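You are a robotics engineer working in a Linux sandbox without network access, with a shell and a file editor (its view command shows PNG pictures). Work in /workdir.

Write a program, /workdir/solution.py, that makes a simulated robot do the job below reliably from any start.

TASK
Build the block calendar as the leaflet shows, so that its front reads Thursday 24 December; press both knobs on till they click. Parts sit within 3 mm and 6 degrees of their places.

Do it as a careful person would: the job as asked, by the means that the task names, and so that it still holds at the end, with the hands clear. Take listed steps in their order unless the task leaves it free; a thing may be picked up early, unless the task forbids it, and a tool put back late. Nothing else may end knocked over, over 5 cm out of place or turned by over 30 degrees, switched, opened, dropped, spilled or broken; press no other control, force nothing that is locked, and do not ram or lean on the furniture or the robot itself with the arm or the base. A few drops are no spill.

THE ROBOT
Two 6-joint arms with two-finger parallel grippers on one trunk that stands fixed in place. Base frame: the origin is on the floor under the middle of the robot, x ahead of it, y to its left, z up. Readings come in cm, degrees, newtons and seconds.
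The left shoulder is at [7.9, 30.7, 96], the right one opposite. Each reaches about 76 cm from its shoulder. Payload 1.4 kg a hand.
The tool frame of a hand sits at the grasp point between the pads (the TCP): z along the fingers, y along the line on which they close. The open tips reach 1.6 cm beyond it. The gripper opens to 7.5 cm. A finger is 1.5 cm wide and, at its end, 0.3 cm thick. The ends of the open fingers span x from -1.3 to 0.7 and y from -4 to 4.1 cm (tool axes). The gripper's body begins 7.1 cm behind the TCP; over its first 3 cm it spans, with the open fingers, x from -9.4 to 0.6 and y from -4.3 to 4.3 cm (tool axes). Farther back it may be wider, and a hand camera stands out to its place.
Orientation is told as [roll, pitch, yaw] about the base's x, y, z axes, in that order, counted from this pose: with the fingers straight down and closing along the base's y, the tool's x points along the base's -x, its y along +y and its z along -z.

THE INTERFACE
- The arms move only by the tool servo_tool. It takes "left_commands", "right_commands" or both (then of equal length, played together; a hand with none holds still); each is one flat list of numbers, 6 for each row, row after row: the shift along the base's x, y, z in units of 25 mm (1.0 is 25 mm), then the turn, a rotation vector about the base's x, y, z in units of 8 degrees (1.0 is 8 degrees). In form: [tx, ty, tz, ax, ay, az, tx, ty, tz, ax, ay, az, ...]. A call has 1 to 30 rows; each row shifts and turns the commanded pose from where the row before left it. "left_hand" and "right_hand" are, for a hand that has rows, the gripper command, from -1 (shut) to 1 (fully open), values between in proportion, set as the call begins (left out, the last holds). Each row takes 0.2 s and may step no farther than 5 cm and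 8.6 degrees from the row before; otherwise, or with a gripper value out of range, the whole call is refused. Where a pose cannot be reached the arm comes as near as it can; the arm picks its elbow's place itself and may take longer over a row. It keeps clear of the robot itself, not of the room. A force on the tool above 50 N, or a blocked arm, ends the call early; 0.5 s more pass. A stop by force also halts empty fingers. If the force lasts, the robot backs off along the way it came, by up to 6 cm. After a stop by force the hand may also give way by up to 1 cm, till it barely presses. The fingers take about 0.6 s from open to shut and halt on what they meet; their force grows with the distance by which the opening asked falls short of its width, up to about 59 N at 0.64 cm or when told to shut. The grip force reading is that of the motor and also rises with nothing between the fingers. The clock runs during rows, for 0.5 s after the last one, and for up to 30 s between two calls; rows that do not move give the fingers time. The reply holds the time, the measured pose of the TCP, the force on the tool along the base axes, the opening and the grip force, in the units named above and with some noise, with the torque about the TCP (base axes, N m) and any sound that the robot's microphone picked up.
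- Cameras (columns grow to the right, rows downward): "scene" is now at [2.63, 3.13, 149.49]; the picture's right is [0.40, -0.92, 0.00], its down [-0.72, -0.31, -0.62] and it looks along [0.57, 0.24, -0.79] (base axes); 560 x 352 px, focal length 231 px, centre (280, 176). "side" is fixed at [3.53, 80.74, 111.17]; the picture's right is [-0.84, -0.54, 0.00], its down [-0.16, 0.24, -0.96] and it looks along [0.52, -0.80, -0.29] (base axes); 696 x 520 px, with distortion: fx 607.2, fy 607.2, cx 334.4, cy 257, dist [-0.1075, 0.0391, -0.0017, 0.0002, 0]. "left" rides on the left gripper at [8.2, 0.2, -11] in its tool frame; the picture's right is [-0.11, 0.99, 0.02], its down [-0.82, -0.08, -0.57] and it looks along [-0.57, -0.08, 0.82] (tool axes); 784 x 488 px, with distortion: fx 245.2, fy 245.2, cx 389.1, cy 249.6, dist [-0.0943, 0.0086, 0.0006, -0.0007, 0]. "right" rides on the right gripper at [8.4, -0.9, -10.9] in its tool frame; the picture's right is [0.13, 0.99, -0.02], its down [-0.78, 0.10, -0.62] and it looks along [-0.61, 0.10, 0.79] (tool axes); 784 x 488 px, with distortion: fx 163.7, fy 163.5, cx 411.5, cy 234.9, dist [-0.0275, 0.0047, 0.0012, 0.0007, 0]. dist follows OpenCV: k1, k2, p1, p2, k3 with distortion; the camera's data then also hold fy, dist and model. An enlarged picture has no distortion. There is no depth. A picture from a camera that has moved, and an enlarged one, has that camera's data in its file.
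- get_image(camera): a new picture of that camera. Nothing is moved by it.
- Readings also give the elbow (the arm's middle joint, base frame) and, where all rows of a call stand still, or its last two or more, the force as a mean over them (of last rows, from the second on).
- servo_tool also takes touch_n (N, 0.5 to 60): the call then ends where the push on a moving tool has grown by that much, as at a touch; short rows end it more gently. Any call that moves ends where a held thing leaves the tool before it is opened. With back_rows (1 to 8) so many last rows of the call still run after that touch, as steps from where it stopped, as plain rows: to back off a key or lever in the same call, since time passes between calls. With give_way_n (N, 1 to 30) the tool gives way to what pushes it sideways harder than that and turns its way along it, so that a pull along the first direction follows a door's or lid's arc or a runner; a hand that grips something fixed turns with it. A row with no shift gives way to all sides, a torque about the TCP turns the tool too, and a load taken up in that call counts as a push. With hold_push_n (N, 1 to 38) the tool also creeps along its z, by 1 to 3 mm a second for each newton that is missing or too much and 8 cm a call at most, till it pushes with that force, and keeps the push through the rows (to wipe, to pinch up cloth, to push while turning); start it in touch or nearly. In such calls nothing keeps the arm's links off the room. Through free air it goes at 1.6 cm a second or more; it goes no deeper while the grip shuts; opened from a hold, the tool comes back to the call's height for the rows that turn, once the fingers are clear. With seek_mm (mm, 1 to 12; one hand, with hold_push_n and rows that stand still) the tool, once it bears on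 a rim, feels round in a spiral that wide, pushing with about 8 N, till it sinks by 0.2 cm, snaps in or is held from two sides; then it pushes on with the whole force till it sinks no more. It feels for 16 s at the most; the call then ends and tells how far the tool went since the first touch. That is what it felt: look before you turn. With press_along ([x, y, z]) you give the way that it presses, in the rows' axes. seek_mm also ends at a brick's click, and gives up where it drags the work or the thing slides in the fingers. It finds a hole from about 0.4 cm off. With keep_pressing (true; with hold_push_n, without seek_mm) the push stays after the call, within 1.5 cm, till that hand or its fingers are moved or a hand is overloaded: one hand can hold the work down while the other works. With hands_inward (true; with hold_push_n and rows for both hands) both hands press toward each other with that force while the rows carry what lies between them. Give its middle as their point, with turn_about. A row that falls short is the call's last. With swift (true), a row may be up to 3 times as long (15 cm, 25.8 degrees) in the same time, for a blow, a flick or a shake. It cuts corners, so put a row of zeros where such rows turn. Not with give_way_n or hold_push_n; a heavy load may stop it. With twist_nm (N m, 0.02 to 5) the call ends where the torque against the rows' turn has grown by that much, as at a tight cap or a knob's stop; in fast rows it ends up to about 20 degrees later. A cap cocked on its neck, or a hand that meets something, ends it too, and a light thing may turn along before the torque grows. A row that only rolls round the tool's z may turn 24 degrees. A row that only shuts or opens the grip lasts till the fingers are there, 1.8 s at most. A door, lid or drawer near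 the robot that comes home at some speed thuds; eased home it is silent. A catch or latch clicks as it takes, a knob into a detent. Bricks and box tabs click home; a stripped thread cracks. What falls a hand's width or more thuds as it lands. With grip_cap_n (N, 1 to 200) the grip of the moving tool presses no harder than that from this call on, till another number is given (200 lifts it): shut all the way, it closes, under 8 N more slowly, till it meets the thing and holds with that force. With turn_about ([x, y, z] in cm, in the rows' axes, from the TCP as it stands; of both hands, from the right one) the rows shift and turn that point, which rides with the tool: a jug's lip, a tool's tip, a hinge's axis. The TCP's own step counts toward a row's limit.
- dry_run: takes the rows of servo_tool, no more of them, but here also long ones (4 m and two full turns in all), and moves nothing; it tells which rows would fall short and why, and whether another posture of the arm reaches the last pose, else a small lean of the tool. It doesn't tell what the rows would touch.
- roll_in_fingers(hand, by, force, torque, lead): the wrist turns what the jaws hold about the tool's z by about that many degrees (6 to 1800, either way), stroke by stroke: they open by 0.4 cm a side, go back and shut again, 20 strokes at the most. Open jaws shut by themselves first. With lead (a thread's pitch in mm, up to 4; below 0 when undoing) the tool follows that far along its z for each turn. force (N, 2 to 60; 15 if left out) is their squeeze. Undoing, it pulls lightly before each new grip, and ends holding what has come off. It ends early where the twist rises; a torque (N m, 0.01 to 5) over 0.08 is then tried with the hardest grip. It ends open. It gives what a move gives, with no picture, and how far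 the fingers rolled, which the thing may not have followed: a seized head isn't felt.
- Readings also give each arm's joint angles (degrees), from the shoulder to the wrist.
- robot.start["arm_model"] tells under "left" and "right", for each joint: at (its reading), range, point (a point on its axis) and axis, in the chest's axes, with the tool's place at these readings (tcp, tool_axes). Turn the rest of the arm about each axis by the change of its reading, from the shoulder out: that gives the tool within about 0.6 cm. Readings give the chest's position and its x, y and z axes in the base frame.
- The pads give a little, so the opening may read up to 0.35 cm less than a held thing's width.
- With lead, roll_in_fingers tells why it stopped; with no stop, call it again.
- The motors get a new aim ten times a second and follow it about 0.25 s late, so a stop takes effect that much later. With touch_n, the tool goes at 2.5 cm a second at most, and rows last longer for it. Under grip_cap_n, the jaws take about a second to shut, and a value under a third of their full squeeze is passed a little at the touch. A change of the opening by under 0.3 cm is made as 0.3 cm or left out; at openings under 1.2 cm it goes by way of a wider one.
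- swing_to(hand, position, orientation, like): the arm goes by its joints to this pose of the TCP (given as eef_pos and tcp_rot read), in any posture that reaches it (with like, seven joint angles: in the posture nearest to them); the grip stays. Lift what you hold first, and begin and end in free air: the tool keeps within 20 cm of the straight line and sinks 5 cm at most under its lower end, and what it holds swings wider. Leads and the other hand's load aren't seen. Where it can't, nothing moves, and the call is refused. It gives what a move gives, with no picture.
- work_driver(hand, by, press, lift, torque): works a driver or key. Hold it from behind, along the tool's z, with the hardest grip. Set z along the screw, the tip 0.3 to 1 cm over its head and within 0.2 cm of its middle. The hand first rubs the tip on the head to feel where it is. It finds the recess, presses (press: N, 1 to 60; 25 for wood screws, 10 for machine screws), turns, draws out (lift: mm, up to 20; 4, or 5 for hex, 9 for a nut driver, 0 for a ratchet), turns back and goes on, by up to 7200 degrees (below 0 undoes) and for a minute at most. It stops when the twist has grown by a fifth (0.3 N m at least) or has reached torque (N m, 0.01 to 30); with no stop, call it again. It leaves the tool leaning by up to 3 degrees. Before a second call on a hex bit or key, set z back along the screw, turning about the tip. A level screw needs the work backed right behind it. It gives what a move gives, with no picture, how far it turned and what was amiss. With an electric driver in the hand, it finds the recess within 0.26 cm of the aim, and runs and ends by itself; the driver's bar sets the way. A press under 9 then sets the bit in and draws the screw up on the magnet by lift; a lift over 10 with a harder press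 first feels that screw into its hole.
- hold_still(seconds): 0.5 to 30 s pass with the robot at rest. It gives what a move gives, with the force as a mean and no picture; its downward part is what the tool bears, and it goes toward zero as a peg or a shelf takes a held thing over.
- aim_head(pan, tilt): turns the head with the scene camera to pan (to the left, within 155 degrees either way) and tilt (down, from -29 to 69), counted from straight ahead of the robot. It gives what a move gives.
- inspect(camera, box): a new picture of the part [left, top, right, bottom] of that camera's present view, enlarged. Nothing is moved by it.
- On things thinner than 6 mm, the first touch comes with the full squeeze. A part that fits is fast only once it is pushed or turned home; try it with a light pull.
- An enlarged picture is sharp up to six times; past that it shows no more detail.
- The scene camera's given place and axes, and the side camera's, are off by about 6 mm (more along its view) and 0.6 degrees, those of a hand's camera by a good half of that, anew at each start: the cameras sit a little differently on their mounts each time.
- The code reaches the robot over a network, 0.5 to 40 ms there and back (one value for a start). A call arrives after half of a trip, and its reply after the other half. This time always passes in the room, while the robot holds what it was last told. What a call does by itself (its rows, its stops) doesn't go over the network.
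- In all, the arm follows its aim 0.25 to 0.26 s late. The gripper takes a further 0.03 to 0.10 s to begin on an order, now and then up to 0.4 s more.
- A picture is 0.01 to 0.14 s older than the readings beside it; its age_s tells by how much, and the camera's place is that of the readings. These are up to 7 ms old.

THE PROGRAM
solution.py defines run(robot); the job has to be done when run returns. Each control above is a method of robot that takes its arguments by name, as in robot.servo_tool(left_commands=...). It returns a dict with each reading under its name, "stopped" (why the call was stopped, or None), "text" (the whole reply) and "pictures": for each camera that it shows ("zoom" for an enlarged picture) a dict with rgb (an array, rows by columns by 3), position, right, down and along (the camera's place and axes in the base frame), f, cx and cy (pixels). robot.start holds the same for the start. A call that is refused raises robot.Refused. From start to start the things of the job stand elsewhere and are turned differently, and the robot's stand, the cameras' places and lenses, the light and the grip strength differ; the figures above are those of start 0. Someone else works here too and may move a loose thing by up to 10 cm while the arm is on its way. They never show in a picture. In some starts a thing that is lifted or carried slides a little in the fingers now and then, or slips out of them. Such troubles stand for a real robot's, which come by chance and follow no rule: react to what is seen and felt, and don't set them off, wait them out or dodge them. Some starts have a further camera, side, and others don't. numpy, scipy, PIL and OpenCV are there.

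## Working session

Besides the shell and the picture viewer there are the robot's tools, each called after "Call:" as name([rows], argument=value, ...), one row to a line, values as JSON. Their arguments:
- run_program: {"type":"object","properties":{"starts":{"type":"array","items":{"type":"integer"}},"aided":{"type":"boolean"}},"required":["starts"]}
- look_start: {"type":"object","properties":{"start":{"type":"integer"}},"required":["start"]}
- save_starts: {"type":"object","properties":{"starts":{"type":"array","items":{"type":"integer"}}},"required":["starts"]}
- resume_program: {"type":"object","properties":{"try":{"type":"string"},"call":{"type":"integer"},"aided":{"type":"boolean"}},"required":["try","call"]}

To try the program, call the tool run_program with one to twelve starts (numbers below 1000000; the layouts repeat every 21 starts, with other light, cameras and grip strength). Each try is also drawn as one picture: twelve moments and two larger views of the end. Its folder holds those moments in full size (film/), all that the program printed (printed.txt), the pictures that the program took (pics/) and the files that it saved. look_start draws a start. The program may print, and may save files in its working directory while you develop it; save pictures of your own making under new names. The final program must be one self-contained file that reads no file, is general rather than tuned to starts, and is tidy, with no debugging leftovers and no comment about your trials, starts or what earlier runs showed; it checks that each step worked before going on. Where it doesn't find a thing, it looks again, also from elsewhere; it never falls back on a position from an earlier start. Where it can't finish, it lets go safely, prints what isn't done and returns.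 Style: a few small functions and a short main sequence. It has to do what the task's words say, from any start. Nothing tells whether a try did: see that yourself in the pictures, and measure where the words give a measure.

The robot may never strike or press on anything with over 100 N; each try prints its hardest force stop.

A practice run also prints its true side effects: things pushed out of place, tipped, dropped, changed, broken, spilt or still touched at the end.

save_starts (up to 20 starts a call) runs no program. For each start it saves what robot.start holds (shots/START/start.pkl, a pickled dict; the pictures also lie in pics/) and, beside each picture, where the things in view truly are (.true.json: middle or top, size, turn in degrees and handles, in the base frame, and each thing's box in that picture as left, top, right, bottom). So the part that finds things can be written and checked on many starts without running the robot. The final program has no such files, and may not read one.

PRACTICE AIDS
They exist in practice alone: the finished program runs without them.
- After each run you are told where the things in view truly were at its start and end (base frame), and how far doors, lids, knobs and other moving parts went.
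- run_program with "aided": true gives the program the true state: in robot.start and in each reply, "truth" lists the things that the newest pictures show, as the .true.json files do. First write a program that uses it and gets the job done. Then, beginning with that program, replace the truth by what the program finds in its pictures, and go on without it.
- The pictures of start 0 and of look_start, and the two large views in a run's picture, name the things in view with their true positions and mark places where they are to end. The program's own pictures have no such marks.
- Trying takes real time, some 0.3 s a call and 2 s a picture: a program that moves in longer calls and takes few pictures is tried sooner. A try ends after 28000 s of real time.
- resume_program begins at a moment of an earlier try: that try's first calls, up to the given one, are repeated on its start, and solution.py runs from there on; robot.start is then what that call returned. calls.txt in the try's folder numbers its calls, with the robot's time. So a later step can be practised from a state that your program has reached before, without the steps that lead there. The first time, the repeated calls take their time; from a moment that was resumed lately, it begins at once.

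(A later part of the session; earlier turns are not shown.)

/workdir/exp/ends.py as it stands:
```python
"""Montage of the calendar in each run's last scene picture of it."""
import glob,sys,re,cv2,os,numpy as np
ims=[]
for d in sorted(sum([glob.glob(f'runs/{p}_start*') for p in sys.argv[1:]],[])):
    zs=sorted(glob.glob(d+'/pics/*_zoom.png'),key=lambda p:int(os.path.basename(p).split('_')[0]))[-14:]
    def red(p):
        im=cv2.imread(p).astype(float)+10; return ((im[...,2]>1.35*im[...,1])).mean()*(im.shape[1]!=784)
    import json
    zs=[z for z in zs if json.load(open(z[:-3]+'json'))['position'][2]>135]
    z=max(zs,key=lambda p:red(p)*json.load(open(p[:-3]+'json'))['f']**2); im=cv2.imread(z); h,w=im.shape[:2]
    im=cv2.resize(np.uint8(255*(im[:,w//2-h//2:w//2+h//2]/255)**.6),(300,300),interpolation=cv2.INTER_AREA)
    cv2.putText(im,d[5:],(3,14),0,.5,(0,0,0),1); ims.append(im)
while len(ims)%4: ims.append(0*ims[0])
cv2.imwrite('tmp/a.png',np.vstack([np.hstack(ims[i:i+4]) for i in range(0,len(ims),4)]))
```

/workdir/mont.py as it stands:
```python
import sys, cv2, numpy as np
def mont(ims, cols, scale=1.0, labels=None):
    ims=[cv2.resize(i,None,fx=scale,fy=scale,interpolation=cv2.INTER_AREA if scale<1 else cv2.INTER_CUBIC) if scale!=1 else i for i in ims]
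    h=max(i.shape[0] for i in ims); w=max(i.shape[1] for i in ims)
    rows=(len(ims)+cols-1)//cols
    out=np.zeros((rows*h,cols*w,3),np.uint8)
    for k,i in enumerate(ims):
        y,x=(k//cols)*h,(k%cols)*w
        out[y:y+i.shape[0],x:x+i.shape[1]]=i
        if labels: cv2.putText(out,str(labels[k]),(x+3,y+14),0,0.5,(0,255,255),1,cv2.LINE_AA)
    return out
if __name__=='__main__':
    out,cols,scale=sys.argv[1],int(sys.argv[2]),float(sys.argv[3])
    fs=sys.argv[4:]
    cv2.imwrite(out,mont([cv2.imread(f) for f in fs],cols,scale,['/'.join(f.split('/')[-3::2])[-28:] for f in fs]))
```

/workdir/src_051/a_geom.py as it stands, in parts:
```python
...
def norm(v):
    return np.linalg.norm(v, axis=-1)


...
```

Call:
run_program(starts=[83,84,85,86,87,88,89,90,91,92,93,94])

```text
start 83: the program ran to its end; ended at 817 s after 813 calls; force stops 0; side effects: none; picture: runs/051_start83/film.png
truly, at the start (base frame, cm): calendar plinth middle [46.7, 14.5, 74.4], turned -57.0 degrees; red number cube middle [39.6, 0.9, 75.2], turned -31.0 degrees; green number cube middle [21.7, 42.3, 75.2], turned -128.0 degrees; weekday bar middle [33.0, 37.2, 74.1], turned 136.0 degrees; month bar middle [51.1, -6.5, 74.1], turned -55.0 degrees; side post middle [56.8, 15.3, 77.2], turned 48.0 degrees; side post middle [46.6, 28.4, 77.2], turned -55.0 degrees; top rail middle [28.5, 5.4, 73.8], turned 120.0 degrees; red knob middle [35.8, 24.1, 73.9], turned 68.0 degrees; red knob middle [46.6, 0.8, 73.9], turned -175.0 degrees; spray bottle middle [26.4, 63.7, 86.5], turned 176.0 degrees; post holder middle [52.1, 40.5, 74.1], turned -44.0 degrees; paperback middle [52.0, 58.1, 81.9], turned -147.0 degrees
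truly, at the end (base frame, cm): calendar plinth middle [31.8, -9.1, 74.4], turned -150.0 degrees; red number cube middle [34.6, -9.1, 77.7], turned -150.0 degrees; green number cube middle [30.6, -11.5, 77.7], turned -150.0 degrees; weekday bar middle [30.4, -6.5, 74.5], turned -150.0 degrees; month bar middle [32.5, -10.3, 82.6], turned -149.0 degrees; side post middle [37.5, -7.4, 78.5], turned 30.0 degrees; side post middle [27.6, -13.2, 78.5], turned 30.0 degrees; top rail middle [32.5, -10.3, 81.1], turned 31.0 degrees; red knob middle [27.6, -13.2, 82.7], turned 24.0 degrees; red knob middle [37.5, -7.4, 82.7], turned 30.0 degrees; spray bottle middle [26.4, 63.7, 86.5], turned 176.0 degrees
The calendar reads Thursday 24 December.

start 84: the program ran to its end; ended at 853 s after 844 calls; force stops 0; side effects: none; picture: runs/051_start84/film.png
truly, at the start (base frame, cm): calendar plinth middle [59.7, 24.1, 74.9], turned 115.0 degrees; red number cube middle [47.6, 6.3, 75.7], turned -80.0 degrees; green number cube middle [35.1, 33.4, 75.7], turned -30.0 degrees; weekday bar middle [54.5, -1.2, 74.7], turned -104.0 degrees; month bar middle [38.5, 26.1, 74.7], turned -172.0 degrees; side post middle [47.2, 40.4, 77.4], turned 130.0 degrees; side post middle [48.3, 32.1, 77.4], turned -88.0 degrees; top rail middle [69.1, -11.6, 74.4], turned 179.0 degrees; red knob middle [39.1, 16.5, 74.5], turned 24.0 degrees; red knob middle [45.8, 11.9, 74.5], turned -38.0 degrees; post holder middle [50.8, 47.1, 74.7], turned -39.0 degrees; paperback middle [53.5, 59.5, 82.6], turned -92.0 degrees
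truly, at the end (base frame, cm): calendar plinth middle [36.1, -5.3, 74.9], turned -134.0 degrees; red number cube middle [38.4, -4.8, 77.8], turned -135.0 degrees; green number cube middle [35.6, -7.7, 77.8], turned -135.0 degrees; weekday bar middle [34.3, -3.6, 75.0], turned -134.0 degrees; month bar middle [37.1, -6.2, 82.2], turned -134.0 degrees; side post middle [33.5, -9.8, 78.5], turned -134.0 degrees; side post middle [40.5, -2.6, 78.5], turned -134.0 degrees; top rail middle [37.1, -6.2, 80.8], turned -134.0 degrees; red knob middle [40.5, -2.6, 82.2], turned 66.0 degrees; red knob middle [33.5, -9.8, 82.2], turned -18.0 degrees
The calendar reads Thursday 24 December.

start 85: the program ran to its end; ended at 964 s after 936 calls; force stops 0; side effects: none; picture: runs/051_start85/film.png
truly, at the start (base frame, cm): 
truly, at the end (base frame, cm): calendar plinth middle [40.5, -18.8, 75.2], turned -75.0 degrees; red number cube middle [41.4, -16.1, 78.5], turned -75.0 degrees; green number cube middle [42.6, -20.6, 78.5], turned -75.0 degrees; weekday bar middle [37.7, -19.5, 75.3], turned -75.0 degrees; month bar middle [42.0, -18.3, 83.6], turned -75.0 degrees; side post middle [40.5, -12.8, 79.3], turned 105.0 degrees; side post middle [43.4, -24.0, 79.3], turned -75.0 degrees; top rail middle [42.0, -18.4, 82.0], turned -75.0 degrees; red knob middle [43.4, -24.0, 83.6], turned -168.0 degrees; red knob middle [40.5, -12.8, 83.6], turned 32.0 degrees
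Setback: the red cube does not lie as it did
The calendar reads Thursday 24 December.

start 86: the program ran to its end; ended at 1049 s after 998 calls; force stops 0; side effects: none; picture: runs/051_start86/film.png
truly, at the start (base frame, cm): 
truly, at the end (base frame, cm): calendar plinth middle [30.7, 4.9, 76.1], turned -45.0 degrees; red number cube middle [30.1, 7.6, 79.3], turned -45.0 degrees; green number cube middle [33.3, 4.2, 79.3], turned -46.0 degrees; weekday bar middle [28.6, 2.9, 76.2], turned -45.0 degrees; month bar middle [31.8, 5.8, 84.3], turned -46.0 degrees; side post middle [27.7, 10.0, 80.1], turned -45.0 degrees; side post middle [35.7, 1.8, 80.1], turned 135.0 degrees; top rail middle [31.8, 5.9, 82.8], turned -45.0 degrees; red knob middle [27.7, 10.0, 84.4], turned 40.0 degrees; red knob middle [35.7, 1.8, 84.4], turned 171.0 degrees; spray bottle middle [15.9, 62.4, 88.2], turned -22.0 degrees
Setback: the knob does not lie as it did
The calendar reads Thursday 24 December.

start 87: the program ran to its end; ended at 1060 s after 1040 calls; force stops 0; side effects: none; picture: runs/051_start87/film.png
truly, at the start (base frame, cm): calendar plinth middle [49.6, 18.3, 75.2], turned 126.0 degrees; red number cube middle [67.5, 19.6, 75.9], turned -53.0 degrees; green number cube middle [43.6, 3.9, 75.9], turned 103.0 degrees; weekday bar middle [46.0, -12.8, 74.9], turned 63.0 degrees; month bar middle [39.2, 32.8, 74.9], turned -63.0 degrees; side post middle [51.0, 32.2, 77.7], turned 74.0 degrees; side post middle [46.5, 45.2, 77.7], turned 16.0 degrees; top rail middle [70.7, -12.7, 74.6], turned 131.0 degrees; red knob middle [61.3, 17.1, 74.7], turned 98.0 degrees; red knob middle [60.6, -7.7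, 74.7], turned -139.0 degrees; paperback middle [27.4, 52.4, 82.8], turned -34.0 degrees; post holder middle [55.1, 44.0, 74.9], turned -51.0 degrees
truly, at the end (base frame, cm): calendar plinth middle [37.6, 16.0, 75.2], turned -150.0 degrees; red number cube middle [40.0, 16.0, 78.1], turned -150.0 degrees; green number cube middle [36.5, 14.0, 78.1], turned -150.0 degrees; weekday bar middle [36.3, 18.3, 75.3], turned -150.0 degrees; month bar middle [38.2, 14.9, 82.6], turned -150.0 degrees; side post middle [42.7, 17.5, 78.8], turned 30.0 degrees; side post middle [33.8, 12.4, 78.8], turned 30.0 degrees; top rail middle [38.2, 14.8, 81.2], turned -150.0 degrees; red knob middle [33.8, 12.4, 82.6], turned -1.0 degrees; red knob middle [42.7, 17.5, 82.6], turned -23.0 degrees; paperback middle [27.4, 52.4, 82.8], turned -34.0 degrees
Setback: the rail does not lie as it did
The calendar reads Thursday 24 December.

start 88: the program ran to its end; ended at 994 s after 1010 calls; force stops 0; side effects: none; picture: runs/051_start88/film.png
truly, at the start (base frame, cm): 
truly, at the end (base frame, cm): calendar plinth middle [33.0, -8.4, 75.6], turned -135.0 degrees; red number cube middle [35.5, -7.9, 78.6], turned -135.0 degrees; green number cube middle [32.5, -10.9, 78.6], turned -134.0 degrees; weekday bar middle [31.1, -6.6, 75.7], turned -135.0 degrees; month bar middle [34.0, -9.3, 83.2], turned -134.0 degrees; side post middle [30.3, -13.1, 79.4], turned -135.0 degrees; side post middle [37.7, -5.6, 79.4], turned 45.0 degrees; top rail middle [34.0, -9.4, 81.8], turned -135.0 degrees; red knob middle [30.3, -13.1, 83.3], turned 38.0 degrees
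Setback: the weekday bar does not go home
Setback: stopped in row 8 (right hand): the held thing left the tool; the commanded pose is now the measured one
The calendar reads Thursday 24 December.

start 89: the program ran to its end; ended at 921 s after 908 calls; force stops 0; side effects: none; picture: runs/051_start89/film.png
truly, at the start (base frame, cm): calendar plinth middle [50.4, -20.6, 75.5], turned -58.0 degrees; red number cube middle [45.4, -3.2, 76.3], turned -40.0 degrees; green number cube middle [59.6, 15.6, 76.3], turned -61.0 degrees; weekday bar middle [28.8, 15.0, 75.2], turned 83.0 degrees; month bar middle [61.7, -14.5, 75.2], turned -73.0 degrees; side post middle [54.6, 28.4, 78.1], turned 38.0 degrees; side post middle [33.6, 36.0, 78.1], turned 10.0 degrees; top rail middle [70.2, -5.9, 74.9], turned 172.0 degrees; red knob middle [51.9, 23.1, 75.1], turned 21.0 degrees; red knob middle [56.9, 2.5, 75.1], turned -66.0 degrees; post holder middle [40.2, 35.1, 76.8], turned -91.0 degrees; paperback middle [66.9, -41.9, 83.1], turned -102.0 degrees
truly, at the end (base frame, cm): calendar plinth middle [30.8, 0.8, 75.5], turned -29.0 degrees; red number cube middle [29.7, 3.0, 78.5], turned -30.0 degrees; green number cube middle [33.3, 1.0, 78.5], turned -30.0 degrees; weekday bar middle [29.6, -1.5, 75.6], turned -29.0 degrees; month bar middle [31.5, 2.2, 83.1], turned -29.0 degrees; side post middle [36.1, -0.6, 79.3], turned -29.0 degrees; side post middle [26.9, 4.6, 79.3], turned -29.0 degrees; top rail middle [31.6, 2.0, 81.7], turned 151.0 degrees; red knob middle [36.1, -0.6, 83.2], turned 147.0 degrees; red knob middle [26.9, 4.6, 83.2], turned -149.0 degrees
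The calendar reads Thursday 24 December.

start 90: the program ran to its end; ended at 969 s after 1001 calls; force stops 0; side effects: none; picture: runs/051_start90/film.png
truly, at the start (base frame, cm): calendar plinth middle [40.8, 22.6, 74.7], turned -70.0 degrees; red number cube middle [48.4, -22.5, 75.4], turned -114.0 degrees; green number cube middle [45.4, 6.6, 75.4], turned 39.0 degrees; weekday bar middle [49.0, -32.1, 74.4], turned -109.0 degrees; month bar middle [67.1, 13.0, 74.4], turned -85.0 degrees; side post middle [63.7, 23.2, 77.2], turned 161.0 degrees; side post middle [61.3, -12.1, 77.2], turned -41.0 degrees; top rail middle [37.0, -16.3, 74.2], turned 45.0 degrees; red knob middle [51.9, -12.2, 74.3], turned -116.0 degrees; red knob middle [38.3, -2.4, 74.3], turned 87.0 degrees; post holder middle [59.9, 6.6, 74.4], turned -84.0 degrees; paperback middle [63.8, -50.2, 82.4], turned -68.0 degrees
truly, at the end (base frame, cm): calendar plinth middle [32.9, 8.2, 74.7], turned -46.0 degrees; red number cube middle [32.3, 10.6, 77.6], turned -46.0 degrees; green number cube middle [35.1, 7.7, 77.6], turned -46.0 degrees; weekday bar middle [31.0, 6.4, 74.8], turned -46.0 degrees; month bar middle [33.9, 9.1, 82.0], turned -46.0 degrees; side post middle [37.3, 5.5, 78.3], turned 134.0 degrees; side post middle [30.3, 12.8, 78.3], turned -46.0 degrees; top rail middle [33.8, 9.1, 80.6], turned -46.0 degrees; red knob middle [37.3, 5.5, 82.0], turned -11.0 degrees; red knob middle [30.3, 12.8, 82.0], turned 69.0 degrees
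Setback: the weekday bar does not lie as it did
The calendar reads Thursday 24 December.

start 91: the program ran to its end; ended at 957 s after 977 calls; force stops 0; side effects: none; picture: runs/051_start91/film.png
truly, at the start (base frame, cm): calendar plinth middle [57.7, 18.1, 74.9], turned -106.0 degrees; red number cube middle [49.8, 2.6, 75.6], turned -96.0 degrees; green number cube middle [48.2, 25.4, 75.6], turned -1.0 degrees; weekday bar middle [36.0, 39.9, 74.6], turned -160.0 degrees; month bar middle [38.9, 3.0, 74.6], turned -137.0 degrees; side post middle [46.3, 31.4, 77.3], turned -179.0 degrees; side post middle [42.8, 17.6, 77.3], turned 122.0 degrees; top rail middle [54.5, -10.1, 74.3], turned 161.0 degrees; red knob middle [44.7, -12.1, 74.4], turned 3.0 degrees; red knob middle [58.3, 28.0, 74.4], turned -1.0 degrees; post holder middle [57.9, 44.4, 74.6], turned -96.0 degrees
truly, at the end (base frame, cm): calendar plinth middle [30.4, -9.2, 74.9], turned -135.0 degrees; red number cube middle [32.7, -8.7, 77.7], turned -135.0 degrees; green number cube middle [29.9, -11.5, 77.7], turned -135.0 degrees; weekday bar middle [28.6, -7.4, 75.0], turned -135.0 degrees; month bar middle [31.4, -10.1, 82.1], turned -135.0 degrees; side post middle [34.8, -6.6, 78.4], turned -135.0 degrees; side post middle [27.7, -13.7, 78.4], turned -135.0 degrees; top rail middle [31.3, -10.2, 80.7], turned -135.0 degrees; red knob middle [27.7, -13.7, 82.1], turned 40.0 degrees; red knob middle [34.8, -6.6, 82.1], turned 36.0 degrees
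Setback: the right arm does not reach
Setback: the knob does not lie as it did
The calendar reads Thursday 24 December.

start 92: the program ran to its end; ended at 982 s after 935 calls; force stops 0; side effects: none; picture: runs/051_start92/film.png
truly, at the start (base frame, cm): calendar plinth middle [42.7, -3.3, 74.3], turned 164.0 degrees; red number cube middle [63.1, -13.8, 75.1], turned -101.0 degrees; green number cube middle [57.0, 33.8, 75.1], turned -19.0 degrees; weekday bar middle [49.2, -13.6, 74.1], turned 50.0 degrees; month bar middle [66.1, 8.4, 74.1], turned 170.0 degrees; side post middle [71.0, 32.2, 76.9], turned 36.0 degrees; side post middle [57.5, 3.3, 76.9], turned 27.0 degrees; top rail middle [57.7, -24.1, 73.8], turned -79.0 degrees; red knob middle [34.0, -10.8, 73.9], turned -88.0 degrees; red knob middle [39.5, 13.7, 73.9], turned -83.0 degrees; post holder middle [68.1, 21.9, 74.1], turned -92.0 degrees; paperback middle [50.2, 52.7, 82.0], turned 64.0 degrees
truly, at the end (base frame, cm): calendar plinth middle [33.3, 2.6, 74.3], turned -45.0 degrees; red number cube middle [32.7, 5.1, 77.3], turned -45.0 degrees; green number cube middle [35.6, 2.1, 77.3], turned -45.0 degrees; weekday bar middle [31.4, 0.8, 74.4], turned -45.0 degrees; month bar middle [34.2, 3.6, 81.8], turned -45.0 degrees; side post middle [37.9, -0.1, 78.0], turned 135.0 degrees; side post middle [30.5, 7.2, 78.0], turned -45.0 degrees; top rail middle [34.2, 3.6, 80.4], turned -45.0 degrees; red knob middle [30.5, 7.2, 81.9], turned -130.0 degrees; red knob middle [37.9, -0.1, 81.9], turned -27.0 degrees
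Setback: stopped in row 14 (right hand): the held thing left the tool; the commanded pose is now the measured one
The calendar reads Thursday 24 December.

start 93: the program ran to its end; ended at 838 s after 855 calls; force stops 0; side effects: none; picture: runs/051_start93/film.png
truly, at the start (base frame, cm): 
truly, at the end (base frame, cm): calendar plinth middle [31.9, -2.2, 76.1], turned -150.0 degrees; red number cube middle [34.7, -2.4, 79.5], turned -150.0 degrees; green number cube middle [30.7, -4.7, 79.5], turned -150.0 degrees; weekday bar middle [30.4, 0.3, 76.2], turned -150.0 degrees; month bar middle [32.7, -3.5, 84.5], turned -150.0 degrees; side post middle [27.6, -6.4, 80.3], turned 30.0 degrees; side post middle [37.8, -0.6, 80.3], turned 30.0 degrees; top rail middle [32.8, -3.6, 82.9], turned 30.0 degrees; red knob middle [37.8, -0.6, 84.6], turned -88.0 degrees; red knob middle [27.6, -6.5, 84.6], turned -128.0 degrees
Setback: the red cube does not lie as it did
The calendar reads Thursday 24 December.

start 94: the program ran to its end; ended at 806 s after 850 calls; force stops 0; side effects: none; picture: runs/051_start94/film.png
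truly, at the start (base frame, cm): calendar plinth middle [38.1, 9.1, 75.3], turned 136.0 degrees; red number cube middle [37.4, -15.6, 76.0], turned -39.0 degrees; green number cube middle [33.0, -8.8, 76.0], turned -175.0 degrees; weekday bar middle [39.4, 20.6, 75.0], turned -19.0 degrees; month bar middle [30.7, -27.5, 75.0], turned -100.0 degrees; side post middle [49.4, -1.8, 77.7], turned 165.0 degrees; side post middle [43.9, 25.9, 77.7], turned -88.0 degrees; top rail middle [49.3, -12.9, 74.8], turned -66.0 degrees; red knob middle [35.7, -33.1, 74.9], turned -63.0 degrees; red knob middle [31.3, -18.4, 74.9], turned 7.0 degrees; post holder middle [54.0, 15.2, 76.5], turned -88.0 degrees
truly, at the end (base frame, cm): calendar plinth middle [30.6, 6.2, 75.3], turned -45.0 degrees; red number cube middle [30.1, 8.6, 78.2], turned -45.0 degrees; green number cube middle [33.0, 5.7, 78.2], turned -45.0 degrees; weekday bar middle [28.8, 4.5, 75.4], turned -45.0 degrees; month bar middle [31.5, 7.2, 82.5], turned -45.0 degrees; side post middle [28.0, 10.7, 78.9], turned 135.0 degrees; side post middle [35.1, 3.6, 78.9], turned -45.0 degrees; top rail middle [31.6, 7.2, 81.2], turned -45.0 degrees; red knob middle [35.1, 3.6, 82.6], turned 172.0 degrees; red knob middle [28.0, 10.7, 82.6], turned -171.0 degrees
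Setback: the plinth does not lie as it did
Setback: the plinth does not lie as it did
The calendar reads Thursday 24 December.
```

```bash
cd /workdir; ls runs/051_start88 runs/051_start88/film; head -5 runs/051_start88/calls.txt | cut -c1-300; for d in runs/051_start*; do echo $d $(grep -ci click $d/calls.txt) $(grep -ci thud $d/calls.txt); done; rm -f tmp/*.png; python3 exp/ends.py 051
```

```text
runs/051_start88:
calls.txt
film
film.png
pics
printed.txt
solution.py

runs/051_start88/film:
00_0s.png
01_37s.png
02_74s.png
03_111s.png
04_163s.png
05_237s.png
06_328s.png
07_459s.png
08_633s.png
09_741s.png
10_870s.png
11_994s.png
1 1.6 s aim_head
2 2.6 s hold_still
3 2.6 s get_image
4 2.7 s inspect
5 2.8 s inspect
runs/051_start83 0 0
runs/051_start84 0 0
runs/051_start85 0 0
runs/051_start86 0 0
runs/051_start87 0 0
runs/051_start88 0 0
runs/051_start89 0 0
runs/051_start90 0 0
runs/051_start91 0 0
runs/051_start92 0 0
runs/051_start93 0 0
runs/051_start94 0 0
```

View /workdir/tmp/a.png

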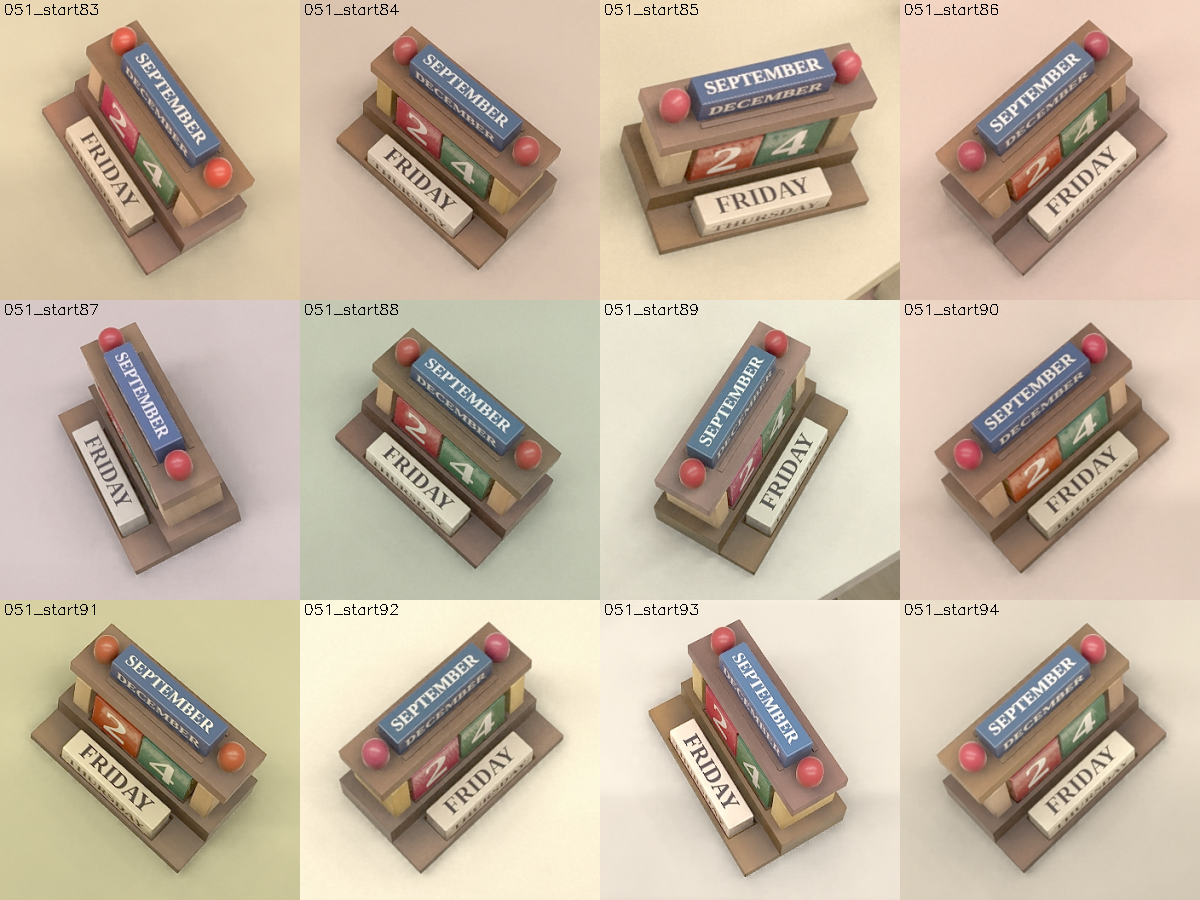

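View /workdir/runs/051_start88/film.png

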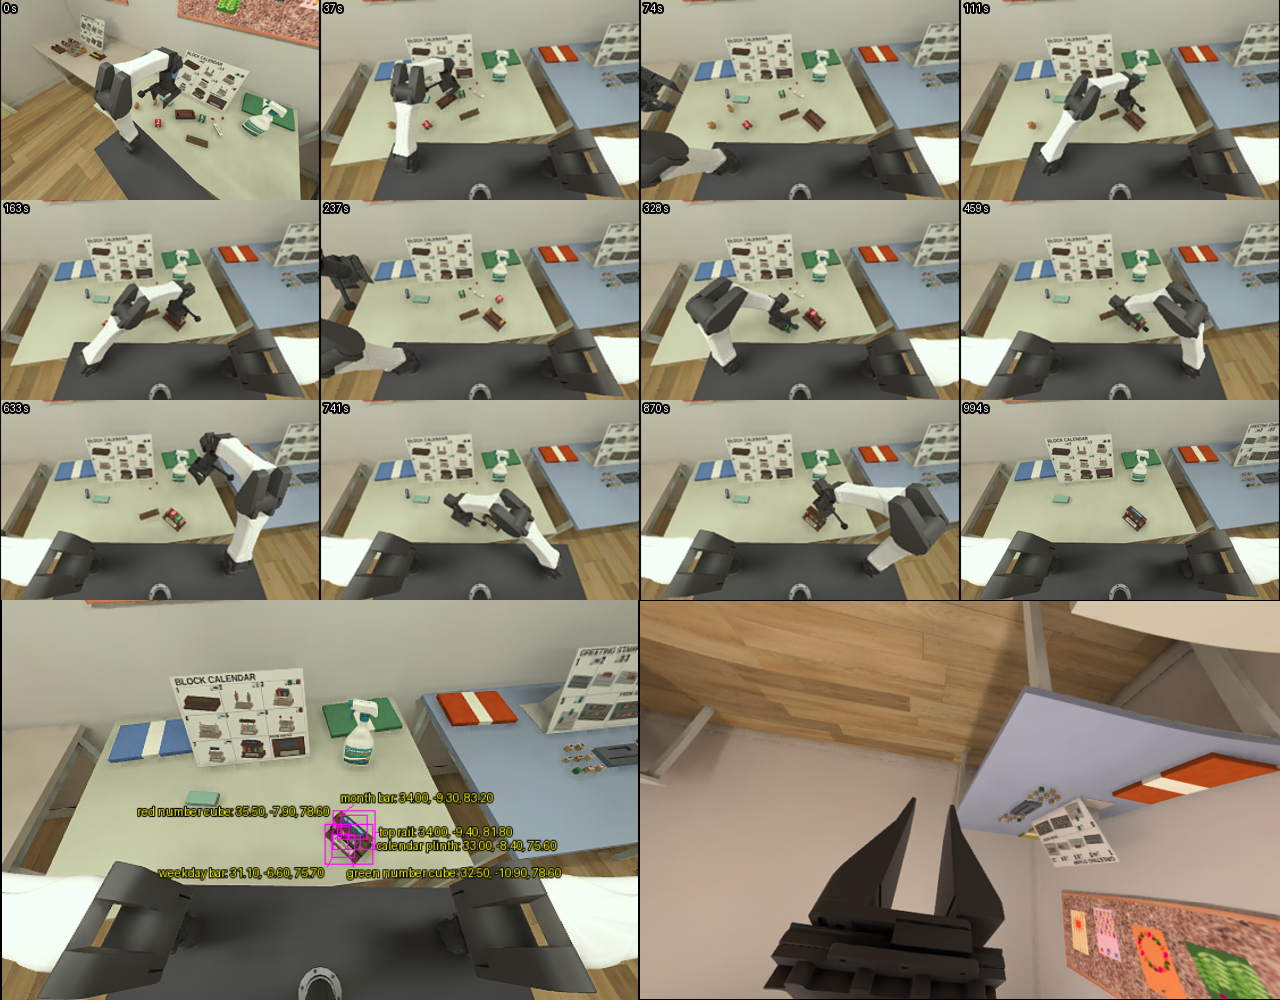

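```bash
cd /workdir && cat > tmp/meas.py <<'E'
import numpy as np
# plinth, red, green, weekday, month, post, post, rail, knob, knob
R={83:"31.8 -9.1 74.4 -150;34.6 -9.1 77.7 -150;30.6 -11.5 77.7 -150;30.4 -6.5 74.5 -150;32.5 -10.3 82.6 -149;37.5 -7.4 78.5 30;27.6 -13.2 78.5 30;32.5 -10.3 81.1 31;27.6 -13.2 82.7 0;37.5 -7.4 82.7 0",
84:"36.1 -5.3 74.9 -134;38.4 -4.8 77.8 -135;35.6 -7.7 77.8 -135;34.3 -3.6 75.0 -134;37.1 -6.2 82.2 -134;33.5 -9.8 78.5 -134;40.5 -2.6 78.5 -134;37.1 -6.2 80.8 -134;40.5 -2.6 82.2 0;33.5 -9.8 82.2 0",
85:"40.5 -18.8 75.2 -75;41.4 -16.1 78.5 -75;42.6 -20.6 78.5 -75;37.7 -19.5 75.3 -75;42.0 -18.3 83.6 -75;40.5 -12.8 79.3 105;43.4 -24.0 79.3 -75;42.0 -18.4 82.0 -75;43.4 -24.0 83.6 0;40.5 -12.8 83.6 0",
86:"30.7 4.9 76.1 -45;30.1 7.6 79.3 -45;33.3 4.2 79.3 -46;28.6 2.9 76.2 -45;31.8 5.8 84.3 -46;27.7 10.0 80.1 -45;35.7 1.8 80.1 135;31.8 5.9 82.8 -45;27.7 10.0 84.4 0;35.7 1.8 84.4 0",
87:"37.6 16.0 75.2 -150;40.0 16.0 78.1 -150;36.5 14.0 78.1 -150;36.3 18.3 75.3 -150;38.2 14.9 82.6 -150;42.7 17.5 78.8 30;33.8 12.4 78.8 30;38.2 14.8 81.2 -150;33.8 12.4 82.6 0;42.7 17.5 82.6 0",
88:"33.0 -8.4 75.6 -135;35.5 -7.9 78.6 -135;32.5 -10.9 78.6 -134;31.1 -6.6 75.7 -135;34.0 -9.3 83.2 -134;30.3 -13.1 79.4 -135;37.7 -5.6 79.4 45;34.0 -9.4 81.8 -135;30.3 -13.1 83.3 0",
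89:"30.8 0.8 75.5 -29;29.7 3.0 78.5 -30;33.3 1.0 78.5 -30;29.6 -1.5 75.6 -29;31.5 2.2 83.1 -29;36.1 -0.6 79.3 -29;26.9 4.6 79.3 -29;31.6 2.0 81.7 151;36.1 -0.6 83.2 0;26.9 4.6 83.2 0",
90:"32.9 8.2 74.7 -46;32.3 10.6 77.6 -46;35.1 7.7 77.6 -46;31.0 6.4 74.8 -46;33.9 9.1 82.0 -46;37.3 5.5 78.3 134;30.3 12.8 78.3 -46;33.8 9.1 80.6 -46;37.3 5.5 82.0 0;30.3 12.8 82.0 0",
91:"30.4 -9.2 74.9 -135;32.7 -8.7 77.7 -135;29.9 -11.5 77.7 -135;28.6 -7.4 75.0 -135;31.4 -10.1 82.1 -135;34.8 -6.6 78.4 -135;27.7 -13.7 78.4 -135;31.3 -10.2 80.7 -135;27.7 -13.7 82.1 0;34.8 -6.6 82.1 0",
92:"33.3 2.6 74.3 -45;32.7 5.1 77.3 -45;35.6 2.1 77.3 -45;31.4 0.8 74.4 -45;34.2 3.6 81.8 -45;37.9 -0.1 78.0 135;30.5 7.2 78.0 -45;34.2 3.6 80.4 -45;30.5 7.2 81.9 0;37.9 -0.1 81.9 0",
93:"31.9 -2.2 76.1 -150;34.7 -2.4 79.5 -150;30.7 -4.7 79.5 -150;30.4 0.3 76.2 -150;32.7 -3.5 84.5 -150;27.6 -6.4 80.3 30;37.8 -0.6 80.3 30;32.8 -3.6 82.9 30;37.8 -0.6 84.6 0;27.6 -6.5 84.6 0",
94:"30.6 6.2 75.3 -45;30.1 8.6 78.2 -45;33.0 5.7 78.2 -45;28.8 4.5 75.4 -45;31.5 7.2 82.5 -45;28.0 10.7 78.9 135;35.1 3.6 78.9 -45;31.6 7.2 81.2 -45;35.1 3.6 82.6 0;28.0 10.7 82.6 0"}
H=np.array([(-2.19,1.41,3.1),(2.19,1.41,3.1),(0,-2.72,.11),(0,1.41,7.83),(5.43,1.41,3.86),(5.43,1.41,3.86),(0,1.41,6.36),(5.43,1.41,7.88),(5.43,1.41,7.88)])
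for s,t in R.items():
    a=np.array([r.split() for r in t.split(';')],float); th=np.radians(a[0,3]); c,n=np.cos(th),np.sin(th)
    d=(a[1:,:3]-a[0,:3])@np.array([[c,-n,0],[n,c,0],[0,0,1]]); h=H[:len(d)].copy(); h[4:,0]*=np.sign(d[4:,0])
    k=(d*h).sum()/(h*h).sum(); e=np.linalg.norm(d-k*h,axis=1)*10
    print(s,round(k,3),e.round(1),'turn',np.abs((a[1:8,3]-a[0,3]+90)%180-90).max(),'knob z',((d-k*h)[7:,2]*10).round(1))
E
python3 tmp/meas.py; ls runs/051_start87/pics | tail -60 | tr '\n' ' '; tail -50 runs/051_start87/calls.txt | tr '\n' ';'
```

```text
83 1.053 [1.5 0.8 1.2 1.1 1.3 0.6 1.  0.5 1.3] turn 1.0 knob z [-0. -0.]
84 0.927 [0.8 0.5 0.5 0.7 0.6 0.5 0.6 0.4 0.5] turn 1.0 knob z [-0.1 -0.1]
85 1.067 [0.7 0.8 0.5 1.3 0.5 0.6 0.5 0.6 0.5] turn 0.0 knob z [-0.1 -0.1]
86 1.05 [0.6 1.5 0.8 1.6 0.6 1.5 0.8 0.4 1.4] turn 1.0 knob z [0.3 0.3]
87 0.939 [1.3 1.8 0.9 0.9 1.  1.1 0.9 1.1 1. ] turn 0.0 knob z [-0. -0.]
88 0.973 [0.5 0.5 0.8 0.8 0.8 0.6 0.4 0.7] turn 1.0 knob z [0.3]
89 0.975 [1.1 0.5 0.9 2.  0.5 0.8 1.3 0.4 0.7] turn 1.0 knob z [0.2 0.2]
90 0.93 [1.3 1.7 0.9 0.6 0.5 0.7 0.5 0.6 0.7] turn 0.0 knob z [-0.3 -0.3]
91 0.917 [0.5 0.5 0.5 0.9 0.5 1.2 0.9 1.2 0.4] turn 0.0 knob z [-0.2 -0.2]
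92 0.959 [1.  1.5 0.7 0.7 0.5 0.8 0.7 0.9 0.6] turn 0.0 knob z [0.4 0.4]
93 1.08 [0.8 1.  0.6 0.7 0.6 0.7 1.7 0.6 0.5] turn 0.0 knob z [-0.1 -0.1]
94 0.927 [0.5 0.5 0.8 1.  0.4 0.4 1.1 0.4 0.4] turn 0.0 knob z [-0.1 -0.1]
884_zoom.json 884_zoom.png 891_zoom.json 891_zoom.png 894_zoom.json 894_zoom.png 904_zoom.json 904_zoom.png 911_zoom.json 911_zoom.png 913_zoom.json 913_zoom.png 915_zoom.json 915_zoom.png 920_zoom.json 920_zoom.png 922_zoom.json 922_zoom.png 934_zoom.json 934_zoom.png 940_zoom.json 940_zoom.png 942_zoom.json 942_zoom.png 944_zoom.json 944_zoom.png 952_zoom.json 952_zoom.png 954_zoom.json 954_zoom.png 955_zoom.json 955_zoom.png 956_zoom.json 956_zoom.png 957_zoom.json 957_zoom.png 959_zoom.json 959_zoom.png 960_zoom.json 960_zoom.png 963_zoom.json 963_zoom.png 969_zoom.json 969_zoom.png 974_zoom.json 974_zoom.png 989_zoom.json 989_zoom.png 991_zoom.json 991_zoom.png 995_zoom.json 995_zoom.png 996_zoom.json 996_zoom.png 997_zoom.json 997_zoom.png 998_zoom.json 998_zoom.png 999_zoom.json 999_zoom.png 991 1025.7 s inspect;992 1026.0 s inspect;993 1026.2 s inspect;994 1028.2 s servo_tool;995 1029.0 s servo_tool;996 1029.0 s inspect;997 1029.3 s inspect;998 1030.5 s servo_tool;999 1031.3 s servo_tool;1000 1032.0 s servo_tool;1001 1032.7 s servo_tool;1002 1033.5 s servo_tool;1003 1033.5 s inspect;1004 1034.5 s servo_tool;1005 1035.2 s servo_tool;1006 1035.2 s inspect;1007 1036.3 s servo_tool;1008 1037.0 s servo_tool;1009 1037.8 s servo_tool;1010 1038.5 s servo_tool;1011 1039.2 s servo_tool;1012 1040.2 s servo_tool;1013 1040.2 s inspect;1014 1041.2 s servo_tool;1015 1041.2 s inspect;1016 1042.2 s servo_tool;1017 1043.0 s servo_tool;1018 1043.7 s servo_tool;1019 1044.5 s servo_tool;1020 1045.2 s servo_tool;1021 1046.5 s servo_tool;1022 1048.2 s servo_tool;1023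 1049.6 s servo_tool;1024 1049.6 s inspect;1025 1055.9 s servo_tool;1026 1055.9 s inspect;1027 1057.7 s hold_still;1028 1059.2 s hold_still;1029 1059.2 s inspect;1030 1059.4 s inspect;1031 1059.5 s inspect;1032 1059.5 s inspect;1033 1059.6 s inspect;1034 1059.6 s inspect;1035 1059.7 s inspect;1036 1059.7 s inspect;1037 1059.7 s inspect;1038 1059.8 s inspect;1039 1059.9 s inspect;1040 1060.0 s inspect;
```

```bash
cd /workdir && rm -f tmp/*.png; P=runs/051_start87/pics; python3 mont.py tmp/a.png 4 0.4 $P/989_zoom.png $P/991_zoom.png $P/995_zoom.png $P/996_zoom.png $P/997_zoom.png $P/998_zoom.png $P/999_zoom.png $(ls $P/10[0-2]*_zoom.png | head -9) ; cat runs/051_start88/printed.txt; cmp solution.py runs/051_start94/solution.py && echo same
```

```text
Setback: the weekday bar does not go home
Setback: stopped in row 8 (right hand): the held thing left the tool; the commanded pose is now the measured one
The calendar reads Thursday 24 December.
same
```

View /workdir/tmp/a.png

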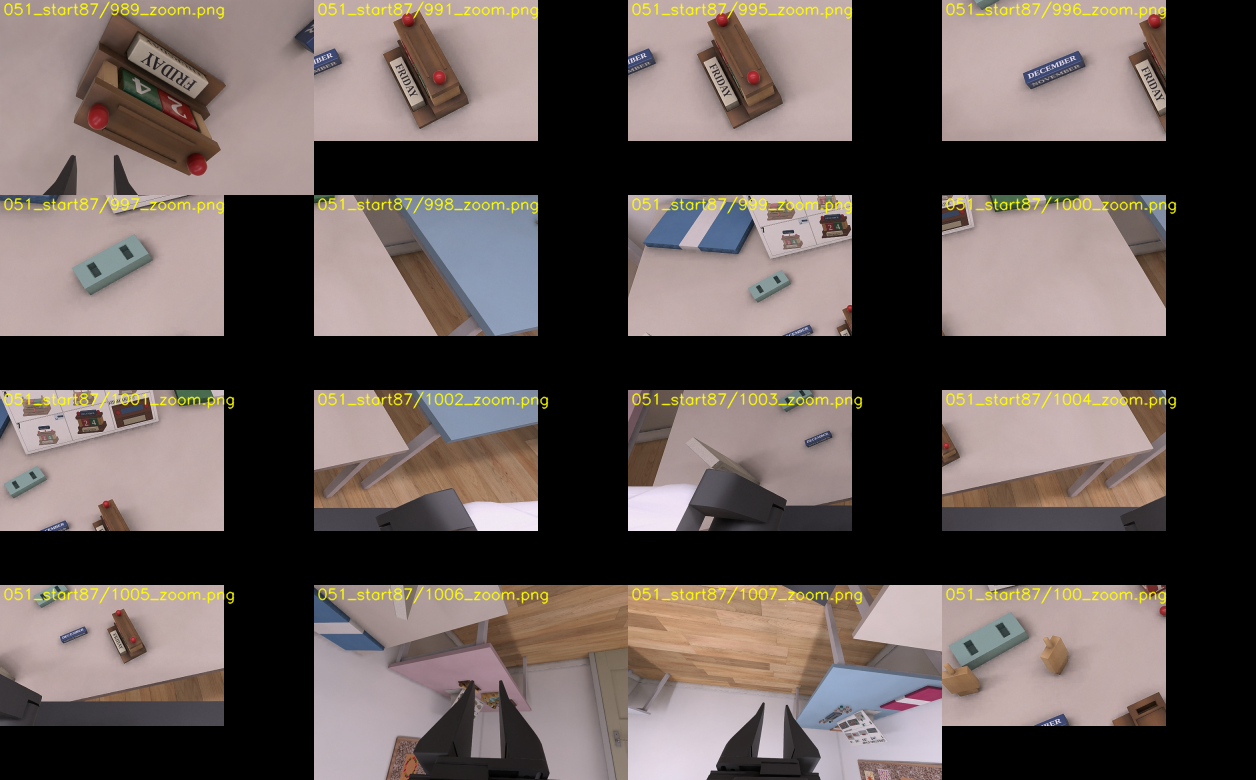

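```bash
cd /workdir; python3 -m py_compile solution.py && cmp solution.py solution_051.py && echo ok; grep -niE "debug|todo|trial|earlier|truth|aided|\bruns?\b|start [0-9]|pickle|imread|np\.load|[^_]open\(" solution.py; awk 'length>120' solution.py | wc -l; cat runs/051_start*/printed.txt | sed 's/row [0-9]*//' | sort | uniq -c
```

```text
ok
805:        earlier = path[np.maximum(np.arange(len(postures)) - 3, 0)]
806:        self.send(path[1:] + friction(path[1:] - earlier) + push * self.give())
807:        return self.q - earlier[-1]
2004:def run(robot):
0
      2 Setback: stopped in  (right hand): the held thing left the tool; the commanded pose is now the measured one
      2 Setback: the knob does not lie as it did
      2 Setback: the plinth does not lie as it did
      1 Setback: the rail does not lie as it did
      2 Setback: the red cube does not lie as it did
      1 Setback: the right arm does not reach
      1 Setback: the weekday bar does not go home
      1 Setback: the weekday bar does not lie as it did
     12 The calendar reads Thursday 24 December.
```

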